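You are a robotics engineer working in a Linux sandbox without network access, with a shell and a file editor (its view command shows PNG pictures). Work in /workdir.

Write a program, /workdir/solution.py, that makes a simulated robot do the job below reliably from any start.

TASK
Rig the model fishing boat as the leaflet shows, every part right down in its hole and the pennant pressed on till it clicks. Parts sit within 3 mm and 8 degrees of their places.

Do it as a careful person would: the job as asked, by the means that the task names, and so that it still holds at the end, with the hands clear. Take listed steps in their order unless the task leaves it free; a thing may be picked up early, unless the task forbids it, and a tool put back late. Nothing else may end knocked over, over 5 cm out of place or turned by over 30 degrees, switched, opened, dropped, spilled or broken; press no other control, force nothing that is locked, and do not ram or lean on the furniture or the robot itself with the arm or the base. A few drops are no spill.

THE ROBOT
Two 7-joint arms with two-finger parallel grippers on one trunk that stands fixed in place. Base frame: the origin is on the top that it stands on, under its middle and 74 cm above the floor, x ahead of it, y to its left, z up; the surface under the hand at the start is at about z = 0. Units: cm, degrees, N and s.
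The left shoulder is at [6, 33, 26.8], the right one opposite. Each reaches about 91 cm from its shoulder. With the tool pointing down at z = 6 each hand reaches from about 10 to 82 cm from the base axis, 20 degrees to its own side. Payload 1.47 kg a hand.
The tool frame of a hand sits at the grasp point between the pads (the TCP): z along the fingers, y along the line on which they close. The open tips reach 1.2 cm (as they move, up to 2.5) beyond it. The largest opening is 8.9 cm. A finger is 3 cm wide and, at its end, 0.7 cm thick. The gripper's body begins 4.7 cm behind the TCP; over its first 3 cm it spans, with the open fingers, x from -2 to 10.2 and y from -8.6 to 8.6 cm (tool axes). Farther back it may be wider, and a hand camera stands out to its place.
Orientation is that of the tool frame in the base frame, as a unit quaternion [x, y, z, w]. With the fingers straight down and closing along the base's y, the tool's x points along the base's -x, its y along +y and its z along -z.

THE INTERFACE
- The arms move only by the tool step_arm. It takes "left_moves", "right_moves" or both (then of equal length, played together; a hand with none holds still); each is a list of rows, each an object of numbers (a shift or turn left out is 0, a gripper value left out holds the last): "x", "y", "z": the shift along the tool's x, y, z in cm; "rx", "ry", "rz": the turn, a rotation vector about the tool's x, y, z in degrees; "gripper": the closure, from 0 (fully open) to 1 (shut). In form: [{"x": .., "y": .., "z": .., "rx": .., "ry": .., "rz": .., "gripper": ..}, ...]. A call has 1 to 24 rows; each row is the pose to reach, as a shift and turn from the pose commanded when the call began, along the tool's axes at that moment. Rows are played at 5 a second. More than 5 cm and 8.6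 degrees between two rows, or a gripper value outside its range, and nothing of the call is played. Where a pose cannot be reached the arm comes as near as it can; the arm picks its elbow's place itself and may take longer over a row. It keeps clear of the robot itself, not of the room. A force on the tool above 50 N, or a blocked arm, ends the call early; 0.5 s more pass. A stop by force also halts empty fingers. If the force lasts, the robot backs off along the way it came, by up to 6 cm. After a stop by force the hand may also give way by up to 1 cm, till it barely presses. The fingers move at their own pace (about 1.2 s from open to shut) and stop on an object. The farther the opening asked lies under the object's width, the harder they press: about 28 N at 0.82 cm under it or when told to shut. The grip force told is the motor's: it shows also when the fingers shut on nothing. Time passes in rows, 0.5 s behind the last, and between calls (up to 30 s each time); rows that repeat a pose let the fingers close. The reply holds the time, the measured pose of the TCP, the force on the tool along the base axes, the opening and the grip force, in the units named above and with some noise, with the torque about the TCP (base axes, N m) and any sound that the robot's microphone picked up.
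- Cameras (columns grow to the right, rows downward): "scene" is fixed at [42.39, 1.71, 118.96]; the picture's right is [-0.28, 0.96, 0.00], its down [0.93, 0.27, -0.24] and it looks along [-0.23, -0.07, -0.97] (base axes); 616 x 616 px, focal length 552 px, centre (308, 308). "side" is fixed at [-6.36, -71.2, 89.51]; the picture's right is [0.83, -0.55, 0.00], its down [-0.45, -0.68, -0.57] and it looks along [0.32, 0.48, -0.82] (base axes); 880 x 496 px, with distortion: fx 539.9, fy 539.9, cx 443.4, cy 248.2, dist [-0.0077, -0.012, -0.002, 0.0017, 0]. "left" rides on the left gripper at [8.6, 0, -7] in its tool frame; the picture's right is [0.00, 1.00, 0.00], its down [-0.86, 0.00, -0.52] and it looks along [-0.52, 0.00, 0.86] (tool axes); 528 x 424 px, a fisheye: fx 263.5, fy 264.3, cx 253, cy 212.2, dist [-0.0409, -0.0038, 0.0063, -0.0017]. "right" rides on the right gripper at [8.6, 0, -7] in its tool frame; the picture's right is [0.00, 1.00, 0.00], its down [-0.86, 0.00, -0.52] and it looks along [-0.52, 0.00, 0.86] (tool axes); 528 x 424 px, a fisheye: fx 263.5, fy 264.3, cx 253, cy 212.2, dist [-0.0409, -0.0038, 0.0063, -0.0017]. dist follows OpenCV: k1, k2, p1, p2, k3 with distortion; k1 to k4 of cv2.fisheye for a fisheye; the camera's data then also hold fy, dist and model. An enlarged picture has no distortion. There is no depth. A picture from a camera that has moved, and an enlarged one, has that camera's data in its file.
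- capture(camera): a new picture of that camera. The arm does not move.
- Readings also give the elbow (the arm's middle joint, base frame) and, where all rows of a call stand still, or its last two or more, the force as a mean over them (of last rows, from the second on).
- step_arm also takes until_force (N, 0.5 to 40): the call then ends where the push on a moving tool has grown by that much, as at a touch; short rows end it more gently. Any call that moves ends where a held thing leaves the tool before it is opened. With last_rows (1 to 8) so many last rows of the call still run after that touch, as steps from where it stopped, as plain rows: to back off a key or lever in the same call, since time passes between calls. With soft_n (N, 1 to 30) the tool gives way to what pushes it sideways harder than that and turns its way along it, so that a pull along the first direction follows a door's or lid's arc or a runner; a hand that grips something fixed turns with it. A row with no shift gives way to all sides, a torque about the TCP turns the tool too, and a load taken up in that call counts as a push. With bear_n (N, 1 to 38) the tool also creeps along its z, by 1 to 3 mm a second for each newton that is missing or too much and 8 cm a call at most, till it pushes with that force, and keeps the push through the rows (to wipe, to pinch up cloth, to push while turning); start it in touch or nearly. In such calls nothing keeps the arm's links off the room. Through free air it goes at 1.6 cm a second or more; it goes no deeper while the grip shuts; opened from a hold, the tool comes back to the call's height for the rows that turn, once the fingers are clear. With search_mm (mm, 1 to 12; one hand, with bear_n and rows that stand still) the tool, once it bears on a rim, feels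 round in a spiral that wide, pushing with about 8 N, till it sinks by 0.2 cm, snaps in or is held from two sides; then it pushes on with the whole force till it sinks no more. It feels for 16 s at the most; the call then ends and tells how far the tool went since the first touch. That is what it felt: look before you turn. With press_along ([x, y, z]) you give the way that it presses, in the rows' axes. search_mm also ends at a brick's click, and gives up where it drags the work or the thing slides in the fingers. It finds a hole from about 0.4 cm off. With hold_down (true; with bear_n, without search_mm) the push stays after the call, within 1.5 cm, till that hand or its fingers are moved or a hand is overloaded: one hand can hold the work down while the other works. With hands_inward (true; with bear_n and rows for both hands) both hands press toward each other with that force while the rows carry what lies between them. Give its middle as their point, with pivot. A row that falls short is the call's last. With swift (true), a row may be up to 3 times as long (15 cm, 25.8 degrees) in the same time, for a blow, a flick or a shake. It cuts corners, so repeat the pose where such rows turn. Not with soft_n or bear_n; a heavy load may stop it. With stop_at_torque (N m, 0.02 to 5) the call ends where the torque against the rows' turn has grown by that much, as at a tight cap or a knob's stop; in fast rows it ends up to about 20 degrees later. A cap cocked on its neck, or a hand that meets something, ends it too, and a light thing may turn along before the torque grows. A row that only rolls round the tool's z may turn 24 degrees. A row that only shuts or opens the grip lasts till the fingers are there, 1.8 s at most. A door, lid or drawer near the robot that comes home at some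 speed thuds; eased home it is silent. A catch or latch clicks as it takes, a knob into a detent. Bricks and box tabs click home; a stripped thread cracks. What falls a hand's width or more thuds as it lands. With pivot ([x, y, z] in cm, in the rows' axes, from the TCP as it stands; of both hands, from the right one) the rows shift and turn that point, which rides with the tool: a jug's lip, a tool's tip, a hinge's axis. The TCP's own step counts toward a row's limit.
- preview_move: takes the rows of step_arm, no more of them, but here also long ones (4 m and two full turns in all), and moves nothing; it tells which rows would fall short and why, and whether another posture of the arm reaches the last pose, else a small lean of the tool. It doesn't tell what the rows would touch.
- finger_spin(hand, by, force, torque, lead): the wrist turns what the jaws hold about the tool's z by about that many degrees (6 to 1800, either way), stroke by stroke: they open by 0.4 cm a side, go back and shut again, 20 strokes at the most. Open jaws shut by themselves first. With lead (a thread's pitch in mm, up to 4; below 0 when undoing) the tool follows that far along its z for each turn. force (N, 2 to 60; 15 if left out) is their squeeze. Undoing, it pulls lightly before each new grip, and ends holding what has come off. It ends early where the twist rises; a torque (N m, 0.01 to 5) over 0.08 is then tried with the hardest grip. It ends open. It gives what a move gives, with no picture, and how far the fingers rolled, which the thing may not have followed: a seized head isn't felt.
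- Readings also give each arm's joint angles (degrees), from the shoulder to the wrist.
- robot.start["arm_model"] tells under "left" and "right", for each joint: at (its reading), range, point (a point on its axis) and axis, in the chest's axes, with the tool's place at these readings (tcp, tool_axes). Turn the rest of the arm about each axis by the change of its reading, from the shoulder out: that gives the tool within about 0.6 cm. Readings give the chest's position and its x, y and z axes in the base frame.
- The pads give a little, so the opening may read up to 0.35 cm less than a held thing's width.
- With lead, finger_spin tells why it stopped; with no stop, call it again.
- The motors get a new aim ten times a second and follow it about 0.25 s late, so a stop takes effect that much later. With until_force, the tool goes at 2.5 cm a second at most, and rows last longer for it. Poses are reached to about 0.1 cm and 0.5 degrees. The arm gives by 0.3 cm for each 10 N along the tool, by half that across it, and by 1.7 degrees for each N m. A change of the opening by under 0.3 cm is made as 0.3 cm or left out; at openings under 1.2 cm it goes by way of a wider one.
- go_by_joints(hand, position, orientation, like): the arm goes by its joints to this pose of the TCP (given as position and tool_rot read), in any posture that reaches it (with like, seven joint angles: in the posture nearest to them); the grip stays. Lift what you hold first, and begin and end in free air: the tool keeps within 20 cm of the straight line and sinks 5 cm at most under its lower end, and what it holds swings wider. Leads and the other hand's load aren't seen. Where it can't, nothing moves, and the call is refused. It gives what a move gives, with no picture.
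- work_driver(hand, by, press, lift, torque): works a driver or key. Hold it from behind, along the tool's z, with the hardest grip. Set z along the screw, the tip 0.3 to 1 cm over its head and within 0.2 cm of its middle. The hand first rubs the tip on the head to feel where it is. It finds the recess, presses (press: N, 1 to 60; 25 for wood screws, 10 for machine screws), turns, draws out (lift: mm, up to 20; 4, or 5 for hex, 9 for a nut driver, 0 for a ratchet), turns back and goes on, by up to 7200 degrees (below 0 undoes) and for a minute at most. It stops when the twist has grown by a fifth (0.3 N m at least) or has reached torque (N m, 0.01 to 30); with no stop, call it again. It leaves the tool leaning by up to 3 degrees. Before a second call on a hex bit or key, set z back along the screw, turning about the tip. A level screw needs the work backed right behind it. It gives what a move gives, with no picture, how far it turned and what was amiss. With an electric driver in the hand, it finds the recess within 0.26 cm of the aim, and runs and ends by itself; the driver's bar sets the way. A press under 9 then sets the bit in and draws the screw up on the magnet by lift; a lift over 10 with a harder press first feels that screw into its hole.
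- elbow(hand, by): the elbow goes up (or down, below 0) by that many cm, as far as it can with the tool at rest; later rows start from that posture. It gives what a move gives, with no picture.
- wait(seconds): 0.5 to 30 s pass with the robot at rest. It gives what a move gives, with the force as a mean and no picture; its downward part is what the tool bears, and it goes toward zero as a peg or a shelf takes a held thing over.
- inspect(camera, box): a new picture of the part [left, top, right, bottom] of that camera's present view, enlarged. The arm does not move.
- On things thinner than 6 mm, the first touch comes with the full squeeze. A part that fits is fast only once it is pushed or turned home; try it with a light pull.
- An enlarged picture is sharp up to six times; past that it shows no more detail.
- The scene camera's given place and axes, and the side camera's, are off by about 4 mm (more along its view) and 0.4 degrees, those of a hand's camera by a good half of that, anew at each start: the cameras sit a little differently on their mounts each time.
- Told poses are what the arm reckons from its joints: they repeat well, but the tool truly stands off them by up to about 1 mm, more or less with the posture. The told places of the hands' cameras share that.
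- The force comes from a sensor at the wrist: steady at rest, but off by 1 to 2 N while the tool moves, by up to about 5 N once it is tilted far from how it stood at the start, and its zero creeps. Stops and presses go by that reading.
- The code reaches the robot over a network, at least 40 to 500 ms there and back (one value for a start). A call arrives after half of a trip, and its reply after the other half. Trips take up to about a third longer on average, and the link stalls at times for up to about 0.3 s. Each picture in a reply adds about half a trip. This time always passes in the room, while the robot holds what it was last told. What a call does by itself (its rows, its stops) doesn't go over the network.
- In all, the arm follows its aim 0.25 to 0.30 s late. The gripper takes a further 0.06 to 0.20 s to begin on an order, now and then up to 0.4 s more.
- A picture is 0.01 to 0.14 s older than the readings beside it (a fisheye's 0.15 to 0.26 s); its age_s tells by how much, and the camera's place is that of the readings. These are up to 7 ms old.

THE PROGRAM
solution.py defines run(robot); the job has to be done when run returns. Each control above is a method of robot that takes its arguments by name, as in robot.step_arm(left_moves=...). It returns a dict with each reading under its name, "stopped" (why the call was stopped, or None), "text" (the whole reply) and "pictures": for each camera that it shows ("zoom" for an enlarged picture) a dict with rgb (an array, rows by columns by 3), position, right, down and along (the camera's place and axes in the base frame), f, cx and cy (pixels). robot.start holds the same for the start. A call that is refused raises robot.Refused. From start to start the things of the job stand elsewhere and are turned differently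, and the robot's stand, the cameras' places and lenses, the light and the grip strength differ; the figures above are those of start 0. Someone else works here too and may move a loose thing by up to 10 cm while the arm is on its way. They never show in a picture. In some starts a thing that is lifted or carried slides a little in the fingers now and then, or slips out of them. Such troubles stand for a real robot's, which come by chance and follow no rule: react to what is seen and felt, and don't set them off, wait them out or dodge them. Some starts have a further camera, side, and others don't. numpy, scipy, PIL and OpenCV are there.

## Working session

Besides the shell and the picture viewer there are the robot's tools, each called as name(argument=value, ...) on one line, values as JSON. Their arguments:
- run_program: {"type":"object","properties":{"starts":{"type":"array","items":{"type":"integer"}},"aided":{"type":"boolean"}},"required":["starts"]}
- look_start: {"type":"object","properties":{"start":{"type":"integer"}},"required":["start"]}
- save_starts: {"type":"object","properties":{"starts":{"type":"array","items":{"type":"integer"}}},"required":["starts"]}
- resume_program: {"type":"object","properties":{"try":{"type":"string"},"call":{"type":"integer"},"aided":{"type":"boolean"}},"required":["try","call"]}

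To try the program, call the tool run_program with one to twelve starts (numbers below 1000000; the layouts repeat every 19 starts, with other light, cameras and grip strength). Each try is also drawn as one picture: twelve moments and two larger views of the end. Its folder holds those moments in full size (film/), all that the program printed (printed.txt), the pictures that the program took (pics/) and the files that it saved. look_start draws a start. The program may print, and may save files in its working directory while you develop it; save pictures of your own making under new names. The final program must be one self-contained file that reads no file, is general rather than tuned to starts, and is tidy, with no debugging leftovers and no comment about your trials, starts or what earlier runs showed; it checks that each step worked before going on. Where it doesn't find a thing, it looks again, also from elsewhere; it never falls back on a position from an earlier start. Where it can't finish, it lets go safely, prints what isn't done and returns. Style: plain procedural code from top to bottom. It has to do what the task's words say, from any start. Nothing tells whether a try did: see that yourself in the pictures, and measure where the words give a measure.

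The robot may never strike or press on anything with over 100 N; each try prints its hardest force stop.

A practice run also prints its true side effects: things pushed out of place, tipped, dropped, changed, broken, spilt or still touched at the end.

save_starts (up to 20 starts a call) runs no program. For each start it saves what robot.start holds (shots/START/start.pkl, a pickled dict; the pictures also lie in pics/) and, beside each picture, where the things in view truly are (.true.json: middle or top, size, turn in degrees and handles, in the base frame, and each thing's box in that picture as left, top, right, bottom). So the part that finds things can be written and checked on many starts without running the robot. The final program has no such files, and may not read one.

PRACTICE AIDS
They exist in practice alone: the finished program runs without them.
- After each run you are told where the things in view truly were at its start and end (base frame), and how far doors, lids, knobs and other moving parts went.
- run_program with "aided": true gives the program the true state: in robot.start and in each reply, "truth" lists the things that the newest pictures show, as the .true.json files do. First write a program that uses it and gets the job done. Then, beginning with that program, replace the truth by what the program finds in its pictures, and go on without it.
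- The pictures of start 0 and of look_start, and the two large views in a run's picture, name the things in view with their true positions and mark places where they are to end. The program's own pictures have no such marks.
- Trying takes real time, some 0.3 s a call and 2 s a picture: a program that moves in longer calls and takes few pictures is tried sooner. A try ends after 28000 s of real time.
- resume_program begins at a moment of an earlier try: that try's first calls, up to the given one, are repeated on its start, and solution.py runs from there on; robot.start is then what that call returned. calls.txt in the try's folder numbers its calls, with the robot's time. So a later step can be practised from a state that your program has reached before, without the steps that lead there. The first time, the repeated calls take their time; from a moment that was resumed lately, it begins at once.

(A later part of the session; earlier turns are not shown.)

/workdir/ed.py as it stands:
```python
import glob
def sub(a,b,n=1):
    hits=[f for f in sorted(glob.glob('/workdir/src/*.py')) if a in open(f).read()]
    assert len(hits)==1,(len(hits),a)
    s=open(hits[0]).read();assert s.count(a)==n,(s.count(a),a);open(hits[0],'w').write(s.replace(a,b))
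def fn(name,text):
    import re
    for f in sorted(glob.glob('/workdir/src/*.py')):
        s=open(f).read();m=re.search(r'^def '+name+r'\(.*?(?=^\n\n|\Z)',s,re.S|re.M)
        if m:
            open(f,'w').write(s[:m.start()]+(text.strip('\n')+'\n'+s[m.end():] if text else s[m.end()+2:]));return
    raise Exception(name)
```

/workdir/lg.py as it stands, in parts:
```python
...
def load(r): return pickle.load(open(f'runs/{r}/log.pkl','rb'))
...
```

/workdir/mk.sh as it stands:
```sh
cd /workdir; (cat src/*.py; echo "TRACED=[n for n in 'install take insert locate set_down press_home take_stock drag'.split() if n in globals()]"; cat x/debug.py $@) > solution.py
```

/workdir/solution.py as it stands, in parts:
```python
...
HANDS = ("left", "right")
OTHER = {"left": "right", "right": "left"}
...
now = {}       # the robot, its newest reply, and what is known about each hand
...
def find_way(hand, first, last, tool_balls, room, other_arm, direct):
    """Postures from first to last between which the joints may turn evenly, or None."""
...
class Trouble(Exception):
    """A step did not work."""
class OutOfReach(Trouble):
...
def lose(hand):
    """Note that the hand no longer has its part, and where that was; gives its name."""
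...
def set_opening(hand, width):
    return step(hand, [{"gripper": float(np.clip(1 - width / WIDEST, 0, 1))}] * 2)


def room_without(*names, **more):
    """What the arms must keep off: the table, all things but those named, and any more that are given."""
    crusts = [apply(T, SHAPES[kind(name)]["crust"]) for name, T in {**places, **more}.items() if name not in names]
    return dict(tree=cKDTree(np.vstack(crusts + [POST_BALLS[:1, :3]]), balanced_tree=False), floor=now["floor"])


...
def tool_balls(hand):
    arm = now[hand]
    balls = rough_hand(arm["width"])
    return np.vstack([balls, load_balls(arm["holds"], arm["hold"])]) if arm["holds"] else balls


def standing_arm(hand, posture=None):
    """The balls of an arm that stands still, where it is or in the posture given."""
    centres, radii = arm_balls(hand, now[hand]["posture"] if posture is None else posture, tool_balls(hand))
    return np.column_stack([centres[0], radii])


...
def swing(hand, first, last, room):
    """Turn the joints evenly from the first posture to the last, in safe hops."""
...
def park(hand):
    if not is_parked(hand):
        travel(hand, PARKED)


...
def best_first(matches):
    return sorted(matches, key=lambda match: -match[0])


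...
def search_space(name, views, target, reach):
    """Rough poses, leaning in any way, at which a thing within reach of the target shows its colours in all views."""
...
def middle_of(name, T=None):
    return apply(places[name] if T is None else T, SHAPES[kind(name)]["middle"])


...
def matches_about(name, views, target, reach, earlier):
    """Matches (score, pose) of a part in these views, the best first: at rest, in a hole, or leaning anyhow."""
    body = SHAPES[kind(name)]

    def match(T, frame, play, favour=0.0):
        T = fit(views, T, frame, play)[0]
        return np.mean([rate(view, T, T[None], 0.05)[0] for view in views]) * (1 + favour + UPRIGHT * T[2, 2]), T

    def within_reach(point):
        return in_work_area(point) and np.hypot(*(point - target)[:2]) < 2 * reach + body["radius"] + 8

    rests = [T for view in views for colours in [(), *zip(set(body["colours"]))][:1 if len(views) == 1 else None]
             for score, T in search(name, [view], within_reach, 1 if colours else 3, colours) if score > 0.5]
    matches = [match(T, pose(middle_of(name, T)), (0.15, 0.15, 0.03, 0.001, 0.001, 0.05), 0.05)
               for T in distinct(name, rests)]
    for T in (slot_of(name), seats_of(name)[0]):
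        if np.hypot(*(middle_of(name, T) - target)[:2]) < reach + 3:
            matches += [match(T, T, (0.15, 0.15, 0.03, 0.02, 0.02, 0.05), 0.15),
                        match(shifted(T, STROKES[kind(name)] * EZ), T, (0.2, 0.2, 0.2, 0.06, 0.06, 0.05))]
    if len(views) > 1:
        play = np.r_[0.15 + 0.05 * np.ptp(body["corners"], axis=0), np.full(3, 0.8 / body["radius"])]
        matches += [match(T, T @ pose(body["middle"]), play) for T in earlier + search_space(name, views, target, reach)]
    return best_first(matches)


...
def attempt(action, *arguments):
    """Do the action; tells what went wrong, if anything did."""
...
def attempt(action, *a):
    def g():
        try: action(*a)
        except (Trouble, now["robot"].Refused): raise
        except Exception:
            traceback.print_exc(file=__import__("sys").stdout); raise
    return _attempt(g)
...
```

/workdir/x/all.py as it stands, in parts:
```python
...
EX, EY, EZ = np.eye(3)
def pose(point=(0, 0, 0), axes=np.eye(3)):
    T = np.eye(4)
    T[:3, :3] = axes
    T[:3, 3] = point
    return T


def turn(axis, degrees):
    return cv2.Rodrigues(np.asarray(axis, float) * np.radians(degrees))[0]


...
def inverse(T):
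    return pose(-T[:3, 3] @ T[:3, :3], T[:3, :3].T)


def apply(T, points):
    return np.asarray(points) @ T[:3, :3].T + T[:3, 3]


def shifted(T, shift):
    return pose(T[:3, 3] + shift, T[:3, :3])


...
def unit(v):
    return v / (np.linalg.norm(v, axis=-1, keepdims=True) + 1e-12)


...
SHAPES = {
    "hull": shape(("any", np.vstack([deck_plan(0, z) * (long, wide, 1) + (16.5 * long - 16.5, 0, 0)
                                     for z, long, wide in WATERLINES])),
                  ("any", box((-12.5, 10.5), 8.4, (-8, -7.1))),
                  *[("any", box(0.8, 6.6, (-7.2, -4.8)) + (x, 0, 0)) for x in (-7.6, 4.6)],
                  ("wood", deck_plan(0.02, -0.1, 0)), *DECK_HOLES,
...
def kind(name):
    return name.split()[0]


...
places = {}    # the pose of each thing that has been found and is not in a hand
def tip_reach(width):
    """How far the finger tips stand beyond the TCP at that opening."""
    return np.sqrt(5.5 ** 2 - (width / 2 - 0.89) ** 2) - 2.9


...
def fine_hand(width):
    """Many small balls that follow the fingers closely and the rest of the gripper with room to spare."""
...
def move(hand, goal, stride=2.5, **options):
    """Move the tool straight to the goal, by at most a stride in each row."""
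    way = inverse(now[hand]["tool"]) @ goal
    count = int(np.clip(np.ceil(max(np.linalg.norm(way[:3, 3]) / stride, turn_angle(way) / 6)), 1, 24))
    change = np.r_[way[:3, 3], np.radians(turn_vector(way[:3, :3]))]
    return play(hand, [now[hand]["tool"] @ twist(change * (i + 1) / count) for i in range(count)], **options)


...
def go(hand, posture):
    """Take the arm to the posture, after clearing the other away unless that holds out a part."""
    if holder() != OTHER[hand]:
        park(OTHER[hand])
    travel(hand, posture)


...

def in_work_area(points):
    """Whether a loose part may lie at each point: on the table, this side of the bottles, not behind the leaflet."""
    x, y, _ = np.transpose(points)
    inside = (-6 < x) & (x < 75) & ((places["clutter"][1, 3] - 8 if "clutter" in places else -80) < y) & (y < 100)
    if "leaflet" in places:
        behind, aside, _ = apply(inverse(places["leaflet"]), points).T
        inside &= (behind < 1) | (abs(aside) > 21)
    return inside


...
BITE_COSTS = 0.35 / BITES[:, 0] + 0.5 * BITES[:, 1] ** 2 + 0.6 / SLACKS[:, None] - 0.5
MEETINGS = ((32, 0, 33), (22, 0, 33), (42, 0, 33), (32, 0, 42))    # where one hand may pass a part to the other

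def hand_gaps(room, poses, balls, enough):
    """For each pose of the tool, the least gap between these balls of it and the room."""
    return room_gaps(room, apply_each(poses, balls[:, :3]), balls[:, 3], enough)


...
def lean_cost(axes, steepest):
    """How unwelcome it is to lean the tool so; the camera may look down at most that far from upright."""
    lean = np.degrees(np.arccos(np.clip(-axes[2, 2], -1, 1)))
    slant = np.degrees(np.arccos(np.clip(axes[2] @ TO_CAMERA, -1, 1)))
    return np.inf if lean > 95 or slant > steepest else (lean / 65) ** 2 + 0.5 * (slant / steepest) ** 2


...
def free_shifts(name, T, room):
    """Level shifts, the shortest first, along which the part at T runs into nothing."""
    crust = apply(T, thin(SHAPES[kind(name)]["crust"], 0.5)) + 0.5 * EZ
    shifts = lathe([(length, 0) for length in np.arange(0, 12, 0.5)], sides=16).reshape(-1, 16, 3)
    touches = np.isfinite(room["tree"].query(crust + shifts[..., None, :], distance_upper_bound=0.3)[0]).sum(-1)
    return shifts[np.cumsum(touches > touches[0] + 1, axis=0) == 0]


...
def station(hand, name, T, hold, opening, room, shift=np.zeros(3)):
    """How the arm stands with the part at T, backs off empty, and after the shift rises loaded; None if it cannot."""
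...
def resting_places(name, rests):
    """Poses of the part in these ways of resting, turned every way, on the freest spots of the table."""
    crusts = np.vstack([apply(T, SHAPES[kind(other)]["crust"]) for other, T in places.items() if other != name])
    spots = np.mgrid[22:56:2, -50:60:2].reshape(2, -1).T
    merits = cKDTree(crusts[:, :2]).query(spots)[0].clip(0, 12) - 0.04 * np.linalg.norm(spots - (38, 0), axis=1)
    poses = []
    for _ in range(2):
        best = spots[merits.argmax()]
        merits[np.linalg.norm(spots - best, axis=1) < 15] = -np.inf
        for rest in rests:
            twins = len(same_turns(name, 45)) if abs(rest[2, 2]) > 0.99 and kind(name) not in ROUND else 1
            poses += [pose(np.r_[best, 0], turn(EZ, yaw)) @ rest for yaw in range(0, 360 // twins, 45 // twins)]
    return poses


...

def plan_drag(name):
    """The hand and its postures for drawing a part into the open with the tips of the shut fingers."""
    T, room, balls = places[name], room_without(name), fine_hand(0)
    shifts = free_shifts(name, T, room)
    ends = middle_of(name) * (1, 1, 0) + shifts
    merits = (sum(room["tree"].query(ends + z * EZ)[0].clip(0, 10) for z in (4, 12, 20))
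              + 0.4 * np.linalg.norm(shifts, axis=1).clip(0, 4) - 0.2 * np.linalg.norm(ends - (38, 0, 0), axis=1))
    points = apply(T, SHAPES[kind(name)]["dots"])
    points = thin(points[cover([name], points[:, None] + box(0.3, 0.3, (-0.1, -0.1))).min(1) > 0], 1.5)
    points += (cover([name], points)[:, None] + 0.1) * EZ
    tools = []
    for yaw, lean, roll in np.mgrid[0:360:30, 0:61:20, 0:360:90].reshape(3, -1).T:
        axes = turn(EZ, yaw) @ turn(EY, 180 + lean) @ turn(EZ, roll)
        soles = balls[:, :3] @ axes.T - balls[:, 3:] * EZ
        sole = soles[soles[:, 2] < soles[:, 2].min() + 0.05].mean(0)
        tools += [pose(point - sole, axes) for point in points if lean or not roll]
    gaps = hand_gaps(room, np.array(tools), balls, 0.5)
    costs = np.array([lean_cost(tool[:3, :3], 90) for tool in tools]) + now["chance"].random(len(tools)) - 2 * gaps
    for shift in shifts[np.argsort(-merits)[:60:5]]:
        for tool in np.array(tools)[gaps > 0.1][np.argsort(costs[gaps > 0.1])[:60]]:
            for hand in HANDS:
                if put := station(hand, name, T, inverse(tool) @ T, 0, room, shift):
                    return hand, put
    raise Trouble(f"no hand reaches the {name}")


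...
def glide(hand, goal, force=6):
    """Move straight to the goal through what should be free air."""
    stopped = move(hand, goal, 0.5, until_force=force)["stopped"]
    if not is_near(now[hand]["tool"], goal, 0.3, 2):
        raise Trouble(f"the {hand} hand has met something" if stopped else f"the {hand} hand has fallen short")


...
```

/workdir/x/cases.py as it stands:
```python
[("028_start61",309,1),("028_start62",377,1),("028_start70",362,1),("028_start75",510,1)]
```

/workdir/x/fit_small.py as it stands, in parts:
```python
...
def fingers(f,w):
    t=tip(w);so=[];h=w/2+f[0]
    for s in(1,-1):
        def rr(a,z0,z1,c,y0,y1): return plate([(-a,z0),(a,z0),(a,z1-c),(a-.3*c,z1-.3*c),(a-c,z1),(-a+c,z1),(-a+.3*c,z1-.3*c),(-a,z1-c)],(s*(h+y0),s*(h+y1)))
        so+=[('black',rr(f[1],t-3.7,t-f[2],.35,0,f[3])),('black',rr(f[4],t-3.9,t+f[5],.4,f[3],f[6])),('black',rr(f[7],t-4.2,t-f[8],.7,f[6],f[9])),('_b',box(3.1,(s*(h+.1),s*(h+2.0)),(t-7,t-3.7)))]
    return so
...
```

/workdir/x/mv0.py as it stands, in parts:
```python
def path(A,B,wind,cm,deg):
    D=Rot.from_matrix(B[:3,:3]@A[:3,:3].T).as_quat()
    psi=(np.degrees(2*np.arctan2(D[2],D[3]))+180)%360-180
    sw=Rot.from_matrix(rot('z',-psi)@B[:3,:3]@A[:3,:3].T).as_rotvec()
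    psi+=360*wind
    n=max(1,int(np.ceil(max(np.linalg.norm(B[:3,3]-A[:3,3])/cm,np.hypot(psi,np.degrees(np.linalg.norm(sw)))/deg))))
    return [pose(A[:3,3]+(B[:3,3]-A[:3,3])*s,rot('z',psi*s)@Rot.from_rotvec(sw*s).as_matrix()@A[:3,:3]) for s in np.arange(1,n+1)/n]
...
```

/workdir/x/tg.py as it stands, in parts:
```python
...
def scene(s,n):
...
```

```bash
cd /workdir && cp -r src /tmp/src_bak2 && cat > /tmp/e.py <<'EOF'
from ed import *
fn("in_work_area", '''def in_work_area(points, margin=0.0):
    """Whether each point lies that far inside the table, this side of the bottles and not behind the leaflet."""
    x, y, _ = np.transpose(points)
    right, left = places["clutter"][1, 3] + (-8, 104) if "clutter" in places else (-80, 100)
    inside = (margin - 6 < x) & (x < 75 - margin) & (right + margin < y) & (y < left - margin)
    if "leaflet" in places:
        behind, aside, _ = apply(inverse(places["leaflet"]), points).T
        inside &= (behind < 1) | (abs(aside) > 21)
    return inside
''')
sub("places[\"clutter\"][1, 3] + (-8, 104) if", "np.add(places[\"clutter\"][1, 3], (-8, 104)) if")
sub('''    spots = np.mgrid[22:56:2, -50:60:2].reshape(2, -1).T
    merits = cKDTree(crusts[:, :2]).query(spots)[0].clip(0, 12) - 0.04 * np.linalg.norm(spots - (38, 0), axis=1)
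''', '''    spots = np.mgrid[22:56:2, -50:60:2, 0:1].reshape(3, -1).T
    spots = spots[in_work_area(spots, 14)]
    merits = cKDTree(crusts * (1, 1, 0)).query(spots)[0].clip(0, 12) - 0.04 * np.linalg.norm(spots - MIDDLE, axis=1)
''')
sub("pose(np.r_[best, 0], turn(EZ, yaw))", "pose(best, turn(EZ, yaw))")
sub("np.linalg.norm(ends - (38, 0, 0), axis=1)", "np.linalg.norm(ends - MIDDLE, axis=1)")
sub('''MEETINGS = (''', '''MIDDLE = (38, 0, 0)    # the spot of the table that both hands reach best
MEETINGS = (''')
EOF
PYTHONPATH=. python3 /tmp/e.py; cat x/exp10.py; cat sq.sh; cat x/exp8.py | head -60; ls x runs | head -120; df -h . | tail -1
```

```text
# every part is dropped once on its way
CPU_LIMIT = 3000
DROPPED = set(); _ins = insert; RNG = np.random.default_rng()
def insert(hand, put):
    name = now[hand]["holds"]
    if name in DROPPED or name not in TODROP: return _ins(hand, put)
    DROPPED.add(name); u = RNG.uniform(-.15, 1.3); park(OTHER[hand])
    if u > 0:
        room = room_without(); way = find_way(hand, now[hand]["posture"], put["up"], tool_balls(hand), room, standing_arm(OTHER[hand]), True)
        v = min(u, .9999) * (len(way) - 1); k = int(v); way = [*way[:k + 1], way[k] + (v - k) * (way[k + 1] - way[k])]
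        for a, b in zip(way, way[1:]): swing(hand, a, b, room)
    if u > 1.15: glide(hand, shifted(put["part"], 3.3 * EZ + np.r_[RNG.normal(size=2) * .4, 0]) @ inverse(now[hand]["hold"]))
    lose(hand); set_opening(hand, now[hand]["width"] + 2); set_opening(hand, 0)
    raise Trouble(f"the {name} is DROPPED {u:.1f}")
TODROP = list(SEATS)
_inst = install
def install(name):
    if SEATS[name][0] not in ("hull", *now["seated"]): return
    try: _inst(name)
    except Trouble as e:
        print("Trouble: FAILED", name); now["lost"].clear()
        for h in HANDS: attempt(withdraw, h); now[h]["tried"].clear()
        now["lost"].clear()
# sq.sh RUN.START [regex [lines [width]]]: terse log
python3 sm.py $1 "${2:-.}" ${3:-40} 900 | grep -v 'no camera can be brought there.$' | sed 's/ lean / /g; s/ SEAT [-.,0-9]* r[-0-9,]*/ OK/g; s/\[[0-9]*s\]//; s/Trouble: no camera can be brought there./nocam/; s/\( REFUSED\)\+/ REF/g' | cut -c1-${4:-230}
def _run(robot):
    begin(robot); rng = np.random.default_rng(int(abs(robot.start["left_position"][0]) * 100)); OUT = []
    for hand in HANDS:
        tool = now[hand]["tool"]; move(hand, shifted(tool, max(0, 40 - tool[2, 3]) * EZ), 4)
    take_stock(); real_back = back_off
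    def one(name):
        global back_off
        clear_hands()
        if name in FITTINGS: now["lost"][name] = places[name]; locate(name)
        now["lost"].clear(); on = SEATS[name][0]
        if on != "hull": places[on] = seats_of(on)[0]
        try: plan = plan_carry(name, places[name], seats_of(name), HANDS, room_without(name))
        finally:
            if on != "hull": del places[on]
        if np.isinf(plan["cost"]): return
        hand = plan["hand"]; early = rng.random() < .25
        if early: back_off = lambda h: move(h, shifted(now[h]["tool"], rng.uniform(2, 8) * EZ), .5)
        try: take(name, plan)
        finally: back_off = real_back
        if not early:
            room = room_without(); way = find_way(hand, now[hand]["posture"], plan["put"]["up"], tool_balls(hand), room, standing_arm(OTHER[hand]), True)
            u = min(rng.uniform(0, 1.15), .9999) * (len(way) - 1); k = int(u); way = [*way[:k + 1], way[k] + (u - k) * (way[k + 1] - way[k])]
            for a, b in zip(way, way[1:]): swing(hand, a, b, room)
        T = held_pose(hand); now[hand].update(holds=None, hold=None); set_opening(hand, now[hand]["width"] + 2); robot.wait(seconds=1.5)
        move(hand, shifted(now[hand]["tool"], 10 * EZ)); set_opening(hand, 0)
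        target = middle_of(name, T) * (1, 1, 0) + 3 * EZ
        pictures = views_around(name, target)
        OUT.append(dict(name=name, lost=T, target=target, ids=[p["id"] for p in pictures], places=dict(places), truth=TRUTH[-4:]))
    TRUTH = []; real = robot._r.inspect
    class R2:
        def __getattr__(s, k):
            if k != "inspect": return getattr(robot, k)
            def f(**kw):
                r = robot.inspect(**kw); TRUTH.append(r.get("truth")); return r
            return f
    now["robot"] = R2()
    for name in SEATS:
        attempt(one, name)
        if holder(): h = holder(); now[h].update(holds=None, hold=None); set_opening(h, 8)
    pickle.dump(OUT, open("drops.pkl", "wb"))
runs:
002_start1
003_start1
004_start15
005_start15
006_start15
007_start15
008_start19
008_start20
009_start21
009_start22
009_start23
009_start24
009_start25
009_start26
009_start27
009_start28
009_start29
010_start30
010_start31
010_start32
010_start33
010_start34
010_start35
010_start36
010_start37
011_start9
012_start0
012_start1
012_start12
012_start15
012_start3
012_start4
012_start7
012_start9
013_start15
013_start4
013_start7
013_start9
014_start4
015_start4
016_start4
017_start1
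017_start4
017_start7
018_start4
019_start1
019_start4
019_start7
020_start1
020_start4
020_start7
021_start1
022_start1
023_start38
023_start39
023_start40
023_start42
023_start43
023_start44
023_start45
023_start47
023_start48
023_start49
023_start52
023_start53
024_start40
025_start14
026_start14
027_start14
028_start60
028_start61
028_start62
028_start63
028_start65
028_start67
028_start69
028_start70
028_start71
028_start73
028_start74
028_start75
029_start70
030_start70
031_start0
032_start0
032_start11
032_start13
032_start16
032_start17
032_start3
032_start7
032_start8
033_start11
034_start11
034_start3
034_start7
034_start8
035_start70
sim14
sim3
sim4
sim5
sim7
sim8

x:
all.py
b1.py
b2.py
b3.py
b4.py
base0.py
c1.py
c_arms_prm.py
c_arms_rrt.py
cal15.pkl
cases.py
collect.py
debug.py
/dev/vda        252G  2.9G   79G   4% /
```

```bash
cd /workdir && cat > /tmp/e.py <<'EOF'
from ed import *
sub('''        matches += [match(T, T @ pose(body["middle"]), play) for T in earlier + search_space(name, views, target, reach)]
    return best_first(matches)
''', '''        leaning = earlier + search_space(name, views, target, reach)
        matches += [match(T, T @ pose(body["middle"]), play) for T in leaning]
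    return best_first([(score, T) for score, T in matches if in_work_area(middle_of(name, T))])
''')
EOF
PYTHONPATH=. python3 /tmp/e.py
cat > x/exp12.py <<'EOF'
# dropped parts are dragged once before they are picked up
CPU_LIMIT = 3000
DROPPED = set(); DRAGGED = {}; _ins = insert; RNG = np.random.default_rng()
TODROP = ["rudder", "deckhouse", "cask", "mizzen", "jib", "pole 1"]
def insert(hand, put):
    name = now[hand]["holds"]
    if name in DROPPED or name not in TODROP: return _ins(hand, put)
    DROPPED.add(name); u = RNG.uniform(.3, .7); park(OTHER[hand])
    room = room_without(); way = find_way(hand, now[hand]["posture"], put["up"], tool_balls(hand), room, standing_arm(OTHER[hand]), True)
    v = min(u, .9999) * (len(way) - 1); k = int(v); way = [*way[:k + 1], way[k] + (v - k) * (way[k + 1] - way[k])]
    for a, b in zip(way, way[1:]): swing(hand, a, b, room)
    lose(hand); set_opening(hand, now[hand]["width"] + 2)
    raise Trouble(f"the {name} is DROPPED {u:.1f}")
_pw = plan_way
def plan_way(name, spare):
    if name in DROPPED and name not in DRAGGED: return None
    if name in DRAGGED and DRAGGED[name] is not None:
        a, b = DRAGGED[name]; DRAGGED[name] = None
        print("Trouble: DRAG", name, "from", a.round(1), "wanted", (b - a).round(1), "got", (middle_of(name) - a).round(1))
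    return _pw(name, spare)
_dg = drag
def drag(name):
    a = middle_of(name)
    try: _dg(name)
    finally: DRAGGED[name] = a, middle_of(name)
_inst = install
def install(name):
    if name not in TODROP: now["lost"].clear(); return
    try: _inst(name)
    except Trouble as e:
        print("Trouble: FAILED", name); now["lost"].clear()
        for h in HANDS: attempt(withdraw, h); now[h]["tried"].clear()
        now["lost"].clear()
EOF
sh mk.sh x/exp12.py; python3 -c "import ast;ast.parse(open('solution.py').read())"
```

```text
(no output)
```

run_program(starts=[3,8], aided=true)

```text
start 3: the program ran to its end; ended at 2270 s after 918 calls; force stops 0; side effects: none; picture: runs/036_start3/film.png
truly, at the start (base frame, cm): model boat hull middle [16.4, 2.5, 4.0], turned -74.0 degrees; red mainsail middle [47.1, 36.6, 11.1], turned -89.0 degrees; white jib middle [41.6, 37.1, 8.8], turned -89.0 degrees; yellow mizzen sail middle [36.1, 34.0, 8.2], turned -89.0 degrees; fishing pole middle [30.5, 43.1, 9.8], turned -89.0 degrees; fishing pole middle [36.0, 43.2, 9.8], turned -89.0 degrees; deckhouse middle [43.1, 2.1, 1.9], turned 58.0 degrees; hatch cover middle [34.0, -9.1, 1.2], turned -126.0 degrees; windlass middle [18.2, -26.1, 1.6], turned 168.0 degrees; little cask middle [31.3, -22.7, 1.8], turned 124.0 degrees; rudder middle [30.7, 32.6, 5.1], turned -89.0 degrees; tiller middle [26.6, -30.7, 3.1], turned -88.0 degrees; blue pennant middle [26.7, -37.7, 3.4], turned -88.0 degrees; leaflet middle [58.9, 3.9, 13.3], turned -95.0 degrees; fittings rack middle [33.6, -34.0, 1.7], turned -88.0 degrees; brown gift bottle middle [39.0, -49.5, 8.3], turned -76.0 degrees
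truly, at the end (base frame, cm): model boat hull middle [16.4, 2.5, 4.0], turned -74.0 degrees; red mainsail middle [47.2, 36.6, 11.1], turned -89.0 degrees; white jib middle [20.0, -10.3, 14.4], turned -74.0 degrees; yellow mizzen sail middle [12.3, 16.6, 13.8], turned -74.0 degrees; fishing pole middle [13.6, -1.9, 15.4], turned -145.0 degrees; fishing pole middle [35.9, 43.2, 9.8], turned -89.0 degrees; deckhouse middle [14.4, 9.3, 8.7], turned -74.0 degrees; hatch cover middle [34.0, -9.1, 1.2], turned -126.0 degrees; windlass middle [18.2, -26.1, 1.6], turned 168.0 degrees; little cask middle [11.6, 5.2, 8.6], turned -138.0 degrees; rudder middle [11.6, 19.1, 6.0], turned -74.0 degrees; tiller middle [26.6, -30.7, 3.1], turned -88.0 degrees; blue pennant middle [26.7, -37.7, 3.4], turned -88.0 degrees; bottle carrier middle [26.0, -77.0, 11.2], turned -90.0 degrees; yellow gift bottle middle [22.0, -58.3, 8.3], turned -100.0 degrees; yellow gift bottle middle [30.5, -58.3, 8.3], turned -88.0 degrees

start 8: the program ran to its end; ended at 1746 s after 703 calls; force stops 0; side effects: none; picture: runs/036_start8/film.png
truly, at the start (base frame, cm): model boat hull middle [18.3, 13.9, 4.0], turned 2.0 degrees; red mainsail middle [41.7, 50.2, 11.1], turned -77.0 degrees; white jib middle [36.2, 49.6, 8.8], turned -77.0 degrees; yellow mizzen sail middle [31.6, 45.3, 8.2], turned -77.0 degrees; fishing pole middle [24.1, 53.0, 9.8], turned -77.0 degrees; fishing pole middle [29.4, 54.3, 9.8], turned -77.0 degrees; deckhouse middle [18.0, -14.8, 1.9], turned -54.0 degrees; hatch cover middle [50.8, -5.1, 1.2], turned -126.0 degrees; windlass middle [43.0, 8.3, 1.6], turned -14.0 degrees; little cask middle [46.9, 10.9, 1.8], turned -4.0 degrees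; rudder middle [26.5, 42.8, 5.1], turned -77.0 degrees; tiller middle [28.4, -12.9, 3.1], turned -86.0 degrees; blue pennant middle [28.8, -19.8, 3.4], turned -86.0 degrees; leaflet middle [61.2, 21.9, 13.3], turned -92.0 degrees; fittings rack middle [35.6, -15.9, 1.7], turned -86.0 degrees; brown gift bottle middle [39.0, -29.5, 8.3], turned -76.0 degrees
truly, at the end (base frame, cm): model boat hull middle [18.2, 13.9, 4.0], turned 2.0 degrees; red mainsail middle [41.7, 50.2, 11.1], turned -77.0 degrees; white jib middle [31.5, 14.3, 14.4], turned 1.0 degrees; yellow mizzen sail middle [3.6, 13.6, 13.8], turned 2.0 degrees; fishing pole middle [21.9, 10.3, 15.4], turned -103.0 degrees; fishing pole middle [29.4, 54.3, 9.8], turned -77.0 degrees; deckhouse middle [11.2, 13.7, 8.7], turned 1.0 degrees; hatch cover middle [50.8, -5.1, 1.2], turned -126.0 degrees; windlass middle [46.6, 7.5, 0.7], turned 167.0 degrees; little cask middle [14.5, 9.9, 8.6], turned -85.0 degrees; rudder middle [1.0, 13.5, 6.0], turned 2.0 degrees; tiller middle [27.5, -14.7, 3.1], turned -117.0 degrees; blue pennant middle [28.8, -19.8, 3.4], turned -86.0 degrees; short divider middle [35.4, -82.5, 3.6], turned -90.0 degrees; short divider middle [40.0, -82.5, 3.6], turned -90.0 degrees; bottle carrier middle [26.0, -57.0, 11.2], turned -90.0 degrees
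```

```bash
cd /workdir; for s in 3 8; do echo == $s; grep -E "Trouble|PLAN" runs/036_start$s/printed.txt | cut -c1-110; done
```

```text
== 3
  PLAN rudder right 2.8  lean 0 0 w 3.4 tcp [-1.1   0.    2.99] x [-0.  1. -0.] to [0, 0, 9] 
Trouble: the rudder is DROPPED 0.4.
Trouble: DRAG rudder from [26.3 20.3  2. ] wanted [  4.4 -10.6   0. ] got [0.1 0.1 0. ]
  PLAN rudder right 4.8  lean 11 - w 0.5 tcp [-4.37  0.   -4.27] x [-0.5   0.   -0.87] to [0, 0, 9] 
  PLAN rudder left 3.3 PASS lean 15 15 w 1.2 tcp [-1.26  0.    3.47] x [ 0.97 -0.   -0.26] to [0, 0, 9] 
  PLAN deckhouse right 0.6  lean 15 15 w 3.6 tcp [ 0.   -0.21  3.2 ] x [-0.    0.97  0.26] to [0, 0, 9] 
Trouble: the deckhouse is DROPPED 0.5.
Trouble: DRAG deckhouse from [25.9  3.3  1.9] wanted [11.5  0.   0. ] got [ 7.9 -0.2  0. ]
  PLAN deckhouse left 4.1  lean 0 - w 1.6 tcp [ 0.    0.   -2.95] x [ 0. -1.  0.] to [0, 0, 9] 
Trouble: the left arm finds no way.
  PLAN deckhouse right 2.6 PASS lean 15 75 w 3.6 tcp [ 0.   -1.38  2.77] x [-0.    0.26  0.97] to [0, 0, 9] 
  PLAN cask left 1.1  lean 15 15 w 1.87 tcp [-0.   -0.    3.32] x [-0.   -0.97  0.26] to [0, 0, 9] 
Trouble: the cask is DROPPED 0.6.
Trouble: DRAG cask from [18.4 -8.7  8.9] wanted [-8.1 -8.1  0. ] got [-14.   -1.7  -8. ]
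  PLAN cask left 9.9  lean 14 - w 3.6 tcp [-2.32 -0.9   0.6 ] x [ 0.71 -0.71 -0.  ] to [0, 0, 9] 
  PLAN cask left 7.7  lean 8 - w 1.87 tcp [-0.82 -2.25 -0.47] x [-0.09 -0.24 -0.97] to [0, 0, 9] 
  PLAN cask right 2.1 PASS lean 3 15 w 1.87 tcp [0.3  0.53 3.67] x [-0.48 -0.84  0.26] to [0, 0, 9] 
  PLAN mizzen right 0.5  lean 13 15 w 0.7 tcp [ 0.23  0.   10.84] x [-0.97  0.    0.26] to [0, 0, 9] 
Trouble: the mizzen is DROPPED 0.7.
Trouble: DRAG mizzen from [21.3 27.5  0.4] wanted [  4.4 -10.6   0. ] got [ 0.3 -0.8  0. ]
  PLAN mizzen right 5.5  lean 3 - w 0.77 tcp [-0.   -2.33  2.5 ] x [ 0.  0. -1.] to [0, 0, 9] 
  PLAN mizzen left 0.7 PASS lean 0 0 w 0.7 tcp [ 0.   -0.   10.87] x [ 1. -0. -0.] to [0, 0, 9] 
  PLAN jib left 2.7  lean 0 0 w 0.2 tcp [-2.8  -0.   11.59] x [ 1. -0. -0.] to [0, 0, 9] 
Trouble: the jib is DROPPED 0.4.
Trouble: DRAG jib from [39.1 42.3  7.9] wanted [ 0.  11.5  0. ] got [ 4.4  2.9 -5.1]
  PLAN jib right 6.0  lean 41 - w 2 tcp [ 0.   -2.01 -2.51] x [ 0.   -0.71  0.71] to [0, 0, 9] 
  PLAN jib left 1.4 PASS lean 45 0 w 0.2 tcp [ 0.   -0.    7.44] x [ 1. -0. -0.] to [0, 0, 9] 
  PLAN pole 1 left 0.6  lean 15 15 w 0.72 tcp [ 0.11  0.2  13.64] x [-0.48 -0.84  0.26] to [0, 0, 9] 
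Trouble: the pole 1 is DROPPED 0.6.
Trouble: DRAG pole 1 from [-1.3 -8.8  0.4] wanted [ 8.1 -8.1  0. ] got [-1.9 -0.6  0. ]
  PLAN pole 1 right 6.0  lean 1 90 w 0.72 tcp [ 0.   -2.32 12.8 ] x [-0.  0.  1.] to [0, 0, 9] 
Trouble: the hull is not where it should be.
Trouble: the pole 1 has slipped out.
  PLAN pole 1 right 2.7  lean 31 60 w 0.7 tcp [ 1.11 -0.64 15.54] x [-0.43  0.25  0.87] to [0, 0, 9] 
== 8
  PLAN rudder right 3.1  lean 45 45 w 1.2 tcp [0.05 0.   3.31] x [-0.71  0.    0.71] to [0, 0, 9] 
Trouble: the rudder is DROPPED 0.4.
Trouble: DRAG rudder from [28.8 20.2  1. ] wanted [9.7 4.  0. ] got [-0.  -0.   0.1]
  PLAN rudder left 8.2  lean 21 - w 3.06 tcp [-3.07  2.64 -5.67] x [-0.    0.26 -0.97] to [0, 0, 9] OUT
  PLAN rudder right 2.3 PASS lean 15 0 w 1.2 tcp [-0.9  -0.    3.09] x [ 1. -0. -0.] to [0, 0, 9] 
  PLAN deckhouse left 1.1  lean 15 15 w 3.6 tcp [ 0.   -0.21  3.2 ] x [-0.    0.97  0.26] to [0, 0, 9] 
Trouble: the deckhouse is not where it should be.
  PLAN deckhouse left 2.5  lean 10 75 w 4 tcp [-1.34  0.    2.76] x [ 0.26 -0.    0.97] to [0, 0, 9] 
Trouble: the deckhouse is DROPPED 0.3.
Trouble: DRAG deckhouse from [27.9 -1.5  1.7] wanted [6.  2.5 0. ] got [-1.2 -0.3 -0. ]
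  PLAN deckhouse right 2.3  lean 10 75 w 4 tcp [-1.34  0.    2.76] x [ 0.26 -0.    0.97] to [0, 0, 9] 
  PLAN cask right 1.1  lean 15 15 w 1.87 tcp [-0.48  0.28  3.48] x [ 0.84 -0.48  0.26] to [0, 0, 9] 
Trouble: the cask is DROPPED 0.5.
Trouble: DRAG cask from [34.9 -4.7  0.9] wanted [0.  5.5 0. ] got [-0.5  0.3  0.1]
  PLAN cask left 5.1  lean 16 75 w 1.87 tcp [-1.07 -1.85  2.49] x [0.13 0.22 0.97] to [0, 0, 9] 
  PLAN mizzen left 0.8  lean 13 15 w 0.7 tcp [ 0.23  0.   10.84] x [-0.97  0.    0.26] to [0, 0, 9] 
Trouble: the mizzen is DROPPED 0.7.
Trouble: DRAG mizzen from [22.9 24.1  0.4] wanted [3.9 3.9 0. ] got [ 0.1 -0.   0.3]
  PLAN mizzen left 7.3  lean 37 - w 0.77 tcp [-0.    2.09  3.13] x [-0.    0.5  -0.87] to [0, 0, 9] OUT
  PLAN mizzen right 1.2 PASS lean 26 15 w 0.67 tcp [ 0.2  -0.11 13.44] x [-0.84  0.48  0.26] to [0, 0, 9] 
  PLAN jib left 2.7  lean 0 0 w 0.2 tcp [-2.8  -0.   11.59] x [ 1. -0. -0.] to [0, 0, 9] 
Trouble: the jib is DROPPED 0.6.
Trouble: the left hand has met something.
Trouble: DRAG jib from [36.6 39.   7.8] wanted [0. 0. 0.] got [ 0.  -0.   0.1]
  PLAN jib left 1.0  lean 24 15 w 0.2 tcp [ 0.22 -0.    7.41] x [ 0.97 -0.   -0.26] to [0, 0, 9] 
  PLAN pole 1 left 0.6  lean 15 15 w 0.72 tcp [ 0.11  0.2  13.64] x [-0.48 -0.84  0.26] to [0, 0, 9] 
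Trouble: the pole 1 is DROPPED 0.7.
Trouble: DRAG pole 1 from [39.3 -5.8  0.3] wanted [-6.7  6.7  0. ] got [-1.8  1.4  0.1]
  PLAN pole 1 right 5.3  lean 1 - w 0.77 tcp [ 0.   -2.33  3.  ] x [-0.  0.  1.] to [0, 0, 9] 
  PLAN pole 1 left 1.0 PASS lean 15 30 w 0.72 tcp [ 0.   -0.44 13.56] x [-0.    0.87  0.5 ] to [0, 0, 9] 
```

```bash
cd /workdir && for s in 3 8; do echo == $s; awk '/^> drag/{p=1;print;next} /^>/{p=0} p&&/step/' runs/036_start$s/printed.txt | grep -E "drag|until_force': (3|12)" | cut -c1-120; done
```

```text
== 3
> drag rudder [148s]
  #66 t156 step l [26.75, 18.34, 6.18] F[-0.5, -0.5, 1.2] w0.0 {'until_force': 3} stopped in row 9 (left hand): FORCE 
  #67 t162 step l [31.16, 7.72, 5.98] F[0.3, -0.3, -0.1] w0.0 {'until_force': 12}  
> drag deckhouse [474s]
  #181 t444 step l [26.71, 3.84, 6.22] F[-0.5, -0.6, 0.5] w0.0 {'until_force': 3} stopped in row 11 (left hand): FORCE 
  #182 t448 step l [35.1, 3.77, 6.22] F[-1.7, -0.1, 3.3] w0.0 {'until_force': 12} stopped in row 20 (left hand): FORCE 
> drag cask [882s]
  #306 t785 step l [17.64, -9.24, 12.28] F[-0.5, -0.4, 0.5] w0.0 {'until_force': 3} stopped in row 8 (left hand): FORCE 
  #307 t790 step l [9.48, -17.23, 11.98] F[-0.6, -0.3, -0.4] w0.0 {'until_force': 12}  
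> drag mizzen [1303s]
  #442 t1144 step l [26.16, 26.27, 3.54] F[-0.7, 0.1, 0.0] w0.0 {'until_force': 3} stopped in row 10 (left hand): FORCE 
  #443 t1146 step l [26.39, 25.54, 3.54] F[-0.7, 0.3, 4.4] w0.0 {'until_force': 12} stopped in row 5 (left hand): FORCE 
> drag jib [1622s]
  #545 t1402 step l [40.42, 34.74, 14.6] F[-0.8, 0.1, 0.8] w0.0 {'until_force': 3} stopped in row 11 (left hand): FORCE 
  #546 t1408 step l [40.36, 46.25, 14.3] F[-0.7, -0.3, -0.2] w0.0 {'until_force': 12}  
> drag pole 1 [1993s]
  #683 t1719 step l [-7.07, -13.31, 3.02] F[-1.6, -0.1, -0.4] w0.0 {'until_force': 3}  
  #684 t1724 step l [1.07, -21.41, 2.8] F[-1.9, 0.1, 0.0] w0.0 {'until_force': 12}  
== 8
> drag rudder [169s]
  #67 t171 step l [27.5, 21.08, 3.94] F[-1.2, 0.3, 0.0] w0.0 {'until_force': 3} stopped in row 9 (left hand): FORCE 
  #68 t172 step l [27.91, 21.32, 3.88] F[0.0, 0.8, 2.9] w0.0 {'until_force': 12} stopped in row 5 (left hand): FORCE 
> drag deckhouse [636s]
  #242 t586 step l [29.57, -2.0, 5.72] F[0.1, -0.3, 0.4] w0.0 {'until_force': 3} stopped in row 4 (left hand): FORCE 
  #243 t591 step l [35.56, 0.53, 5.44] F[0.0, 0.0, 0.0] w0.0 {'until_force': 12}  
> drag cask [936s]
  #344 t840 step l [35.59, -4.4, 4.37] F[-0.1, 0.4, 0.2] w0.0 {'until_force': 3} stopped in row 10 (left hand): FORCE 
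  #345 t845 step l [35.56, 1.09, 4.09] F[-0.1, 0.2, -0.1] w0.0 {'until_force': 12}  
> drag mizzen [1201s]
  #424 t1067 step l [26.54, 24.54, 3.03] F[0.0, 0.2, 0.0] w0.0 {'until_force': 3} stopped in row 9 (left hand): FORCE 
  #425 t1073 step l [30.35, 28.41, 2.81] F[-0.1, 0.5, -0.2] w0.0 {'until_force': 12}  
> drag jib [1542s]
> drag pole 1 [1809s]
  #618 t1556 step l [41.06, -5.21, 3.29] F[-0.4, 0.1, 0.4] w0.0 {'until_force': 3} stopped in row 8 (left hand): FORCE 
  #619 t1562 step l [34.36, 1.57, 3.05] F[-0.2, -0.2, -0.5] w0.0 {'until_force': 12}  
```

```bash
cd /workdir && cat > /tmp/e.py <<'EOF'
from ed import *
fn("plan_drag", '''def fingers_behind(name, way):
    """Free poses of the shut fingers from which they meet the part on that way, the most promising first."""
    chance, balls, tools, costs = now["chance"], fine_hand(0), [], []
    points = apply(places[name], SHAPES[kind(name)]["dots"])
    lowest = max(points[:, 2].min(), 0) + 0.25
    for point in chance.choice(points[points[:, 2] > lowest + 0.2], 1000):
        yaw, lean, roll = chance.random(3) ** (1, 2, 1) * (360, 60, 360)
        axes = turn(EZ, yaw) @ turn(EY, 180 + lean) @ turn(EZ, roll)
        tool = pose(point - 2.2 * way - tip_reach(0) * axes[:, 2], axes)
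        tool[2, 3] = max(point[2] - 1, lowest) - (balls[:, :3] @ axes[2] - balls[:, 3]).min()
        tools.append(tool)
        costs.append(lean_cost(axes, 90) + 0.3 * abs(np.cross(way, point - points.mean(0))[2]) + 0.3 * point[2])
    tools = np.array(tools)[np.argsort(costs)]
    return tools[hand_gaps(room_without(), tools, balls, 0.3) > 0.2]


def plan_shove(name):
    """The hand and its postures for pushing a part into the open with the tips of the shut fingers."""
    T, room = places[name], room_without(name)
    shifts = free_shifts(name, T, room)
    ends = middle_of(name) * (1, 1, 0) + shifts
    merits = (sum(room["tree"].query(ends + z * EZ)[0].clip(0, 10) for z in (4, 12, 20))
              + 2 * np.linalg.norm(shifts, axis=1).clip(0, 4) - 0.2 * np.linalg.norm(ends - MIDDLE, axis=1))
    shifts = shifts[np.argsort(-merits)]
    for shift in shifts[np.sort(np.unique(unit(shifts).round(2), axis=0, return_index=True)[1])]:
        for tool in fingers_behind(name, unit(shift))[:60:2]:
            for hand in HANDS:
                if put := station(hand, name, T, inverse(tool) @ T, 0, room, shift + 0.5 * unit(shift)):
                    return hand, put
    raise Trouble(f"no hand reaches the {name}")
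''')
fn("drag", '''def shove(name):
    """Push a part that no grip reaches gently into the open, with the tips of the shut fingers."""
    now["lost"][name] = places[name]
    hand, put = plan_shove(name)
    behind = put["part"] @ inverse(put["hold"])
    set_opening(hand, 0)
    go(hand, put["back"])
    glide(hand, behind)
    move(hand, shifted(behind, put["shift"]), 0.5, until_force=3)
    now["lost"][name] = places[name] = now[hand]["tool"] @ put["hold"]
    move(hand, shifted(now[hand]["tool"], -0.5 * unit(put["shift"])))
''')
sub("        drag(name)\n", "        shove(name)\n")
EOF
PYTHONPATH=. python3 /tmp/e.py; sed -i 's/take_stock drag/take_stock shove/' mk.sh; sed -i 's/_dg = drag/_dg = shove/; s/^def drag(/def shove(/' x/exp12.py; grep -n "drag" src/*.py sm.py x/tg.py; cat x/tg.py
```

```text
sm.py:29:        elif t[1] in('set_down','press_home','drag'):out[-1]+=' '+t[1]
# grasp planning on the recorded drops: tg.py "starts" [full]
import sys;sys.path.insert(0,'/workdir');sys.path.insert(0,'/workdir/x')
from tl import *
cv2.setNumThreads(1)
def scene(s,n):
    D=pickle.load(open(f'runs/032_start{s}/drops.pkl','rb'));R=pickle.load(open(f'x/found{s}.pkl','rb'))
    d=next(d for d in D if d['name']==n)
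    begin(Fake(s%19));places.update(d['places']);now['floor']=0
    for m in list(SEATS)[:list(SEATS).index(n)]:places[m]=seats_of(m)[0]
    T=R[n][0][0][1]
    tree=cKDTree(apply(T,SHAPES[kind(n)]['crust']))
    for m in list(SEATS)[:list(SEATS).index(n)]:
        if m!=SEATS[n][0] and tree.query(apply(places[m],SHAPES[kind(m)]['crust']))[0].min()<.3:del places[m]
    places[n]=T
    for h in HANDS:now[h].update(posture=PARKED.copy(),tool=tool_at(h,PARKED))
    return T
if __name__=='__main__':
  for s in eval(sys.argv[1]):
    R=pickle.load(open(f'x/found{s}.pkl','rb'));out=f'{s}:'
    for n,(m,ok) in R.items():
        if not ok:continue
        T=scene(s,n);t=time.time()
        c=chain(n,8 if len(sys.argv)>2 else 3)
        if len(sys.argv)>2 and not(c.endswith('ok') and c.count('[')<3) or any(k in c for k in('tight','out','NONE')):print(s,n,c,f'{time.time()-t:.0f}s',flush=True)
```

```bash
cd /workdir && sed -i "s/'press_home','drag'/'press_home','shove'/" sm.py && sh mk.sh && head -12 x/tl.py && cat > x/tsh.py <<'EOF'
import sys;sys.path.insert(0,'/workdir');sys.path.insert(0,'/workdir/x')
from tg import *
for s in eval(sys.argv[1]):
    R=pickle.load(open(f'x/found{s}.pkl','rb'));out=f'{s}:'
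    for n,(m,ok) in R.items():
        if not ok:continue
        T=scene(s,n);t=time.time()
        way=bool(plan_way(n,0))
        if way and np.random.rand()>.15:continue
        t=time.time()
        try:h,p=plan_shove(n);r=(h,p['shift'].round(1))
        except Trouble as e:r=None
        print(s,n,middle_of(n).round(0),'way',way,r,f'{time.time()-t:.0f}s',flush=True)
EOF
(python3 x/tsh.py "[0,3,7,8]" > /tmp/o1 2>&1 & python3 x/tsh.py "[11,13,16,17]" > /tmp/o2 2>&1; wait); cat /tmp/o1 /tmp/o2 | tail -40
```

```text
import sys;sys.path.insert(0,'/workdir')
from tp import *
def desc(p):
    H=inverse(p['pick']['hold'])
    return f" [{p['hand'][0]} {p['cost']:.1f} {lean(p['pick']['part']@H):.0f}"+(f"/{lean(p['put']['part']@H):.0f}" if p['put'] else '')+f" w{p['width']}]"
def chain(n,steps=6):
    s='';laid=False
    for h in HANDS:now[h].update(tried=[],holds=None,hold=None)
    for i in range(steps):
        h=holder()
        if h:
            put=best_station(h,resting_places(n,[r for r in rest_poses(n) if r[2,2]>.9]))
0 cask [ 25. -40.   2.] way True ('right', array([-7.,  0.,  0.])) 1s
3 cask [1. 7. 1.] way False ('left', array([ 1.1, -1.1,  0. ])) 4s
3 pole 2 [37. 53.  1.] way True ('left', array([-3.9,  3.9,  0. ])) 0s
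7 cask [ 19. -12.   1.] way True ('left', array([8.5, 8.5, 0. ])) 0s
7 mizzen [22. 24.  0.] way False ('left', array([0. , 4.5, 0. ])) 1s
7 pole 1 [14. 13.  0.] way False ('left', array([-8.3,  3.4,  0. ])) 0s
7 pennant [24. 10.  9.] way False ('left', array([-1.5, -3.7,  0. ])) 3s
8 rudder [24. 21.  0.] way False ('left', array([11.1,  4.6,  0. ])) 0s
11 rudder [19. 35.  2.] way False ('left', array([-1.9,  4.6,  0. ])) 2s
11 tiller [33. -8.  1.] way True ('left', array([-8.,  0.,  0.])) 0s
11 windlass [ 26. -25.   4.] way True ('left', array([-11.1,   4.6,   0. ])) 1s
11 jib [38. 11.  5.] way False ('left', array([9.5, 0. , 0. ])) 2s
11 pole 2 [55. 13.  1.] way False ('left', array([ -4.6, -11.1,   0. ])) 2s
13 tiller [33. 14.  1.] way False ('left', array([-0. , -9.5,  0. ])) 1s
13 pennant [23. 18.  9.] way False ('left', array([  4.6, -11.1,   0. ])) 0s
16 tiller [ 29. -14.   3.] way False ('right', array([0., 0., 0.])) 10s
17 tiller [31. -4.  3.] way False ('left', array([-9.7, -4. ,  0. ])) 1s
17 windlass [17.  4.  1.] way False ('left', array([-0., -6.,  0.])) 0s
17 mainsail [34. 18.  5.] way False ('left', array([6., 6., 0.])) 1s
17 jib [10. 21.  0.] way False ('left', array([-1.1, -1.1,  0. ])) 2s
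17 pole 2 [20. 31.  1.] way True ('left', array([11.1, -4.6,  0. ])) 0s
```

```bash
cd /workdir && cat > /tmp/e.py <<'EOF'
from ed import *
sub('''    shifts = free_shifts(name, T, room)
    ends =''','''    shifts = free_shifts(name, T, room)
    shifts = shifts[shifts.any(1)]
    ends =''')
EOF
PYTHONPATH=. python3 /tmp/e.py; sh mk.sh x/exp12.py
```

```text
(no output)
```

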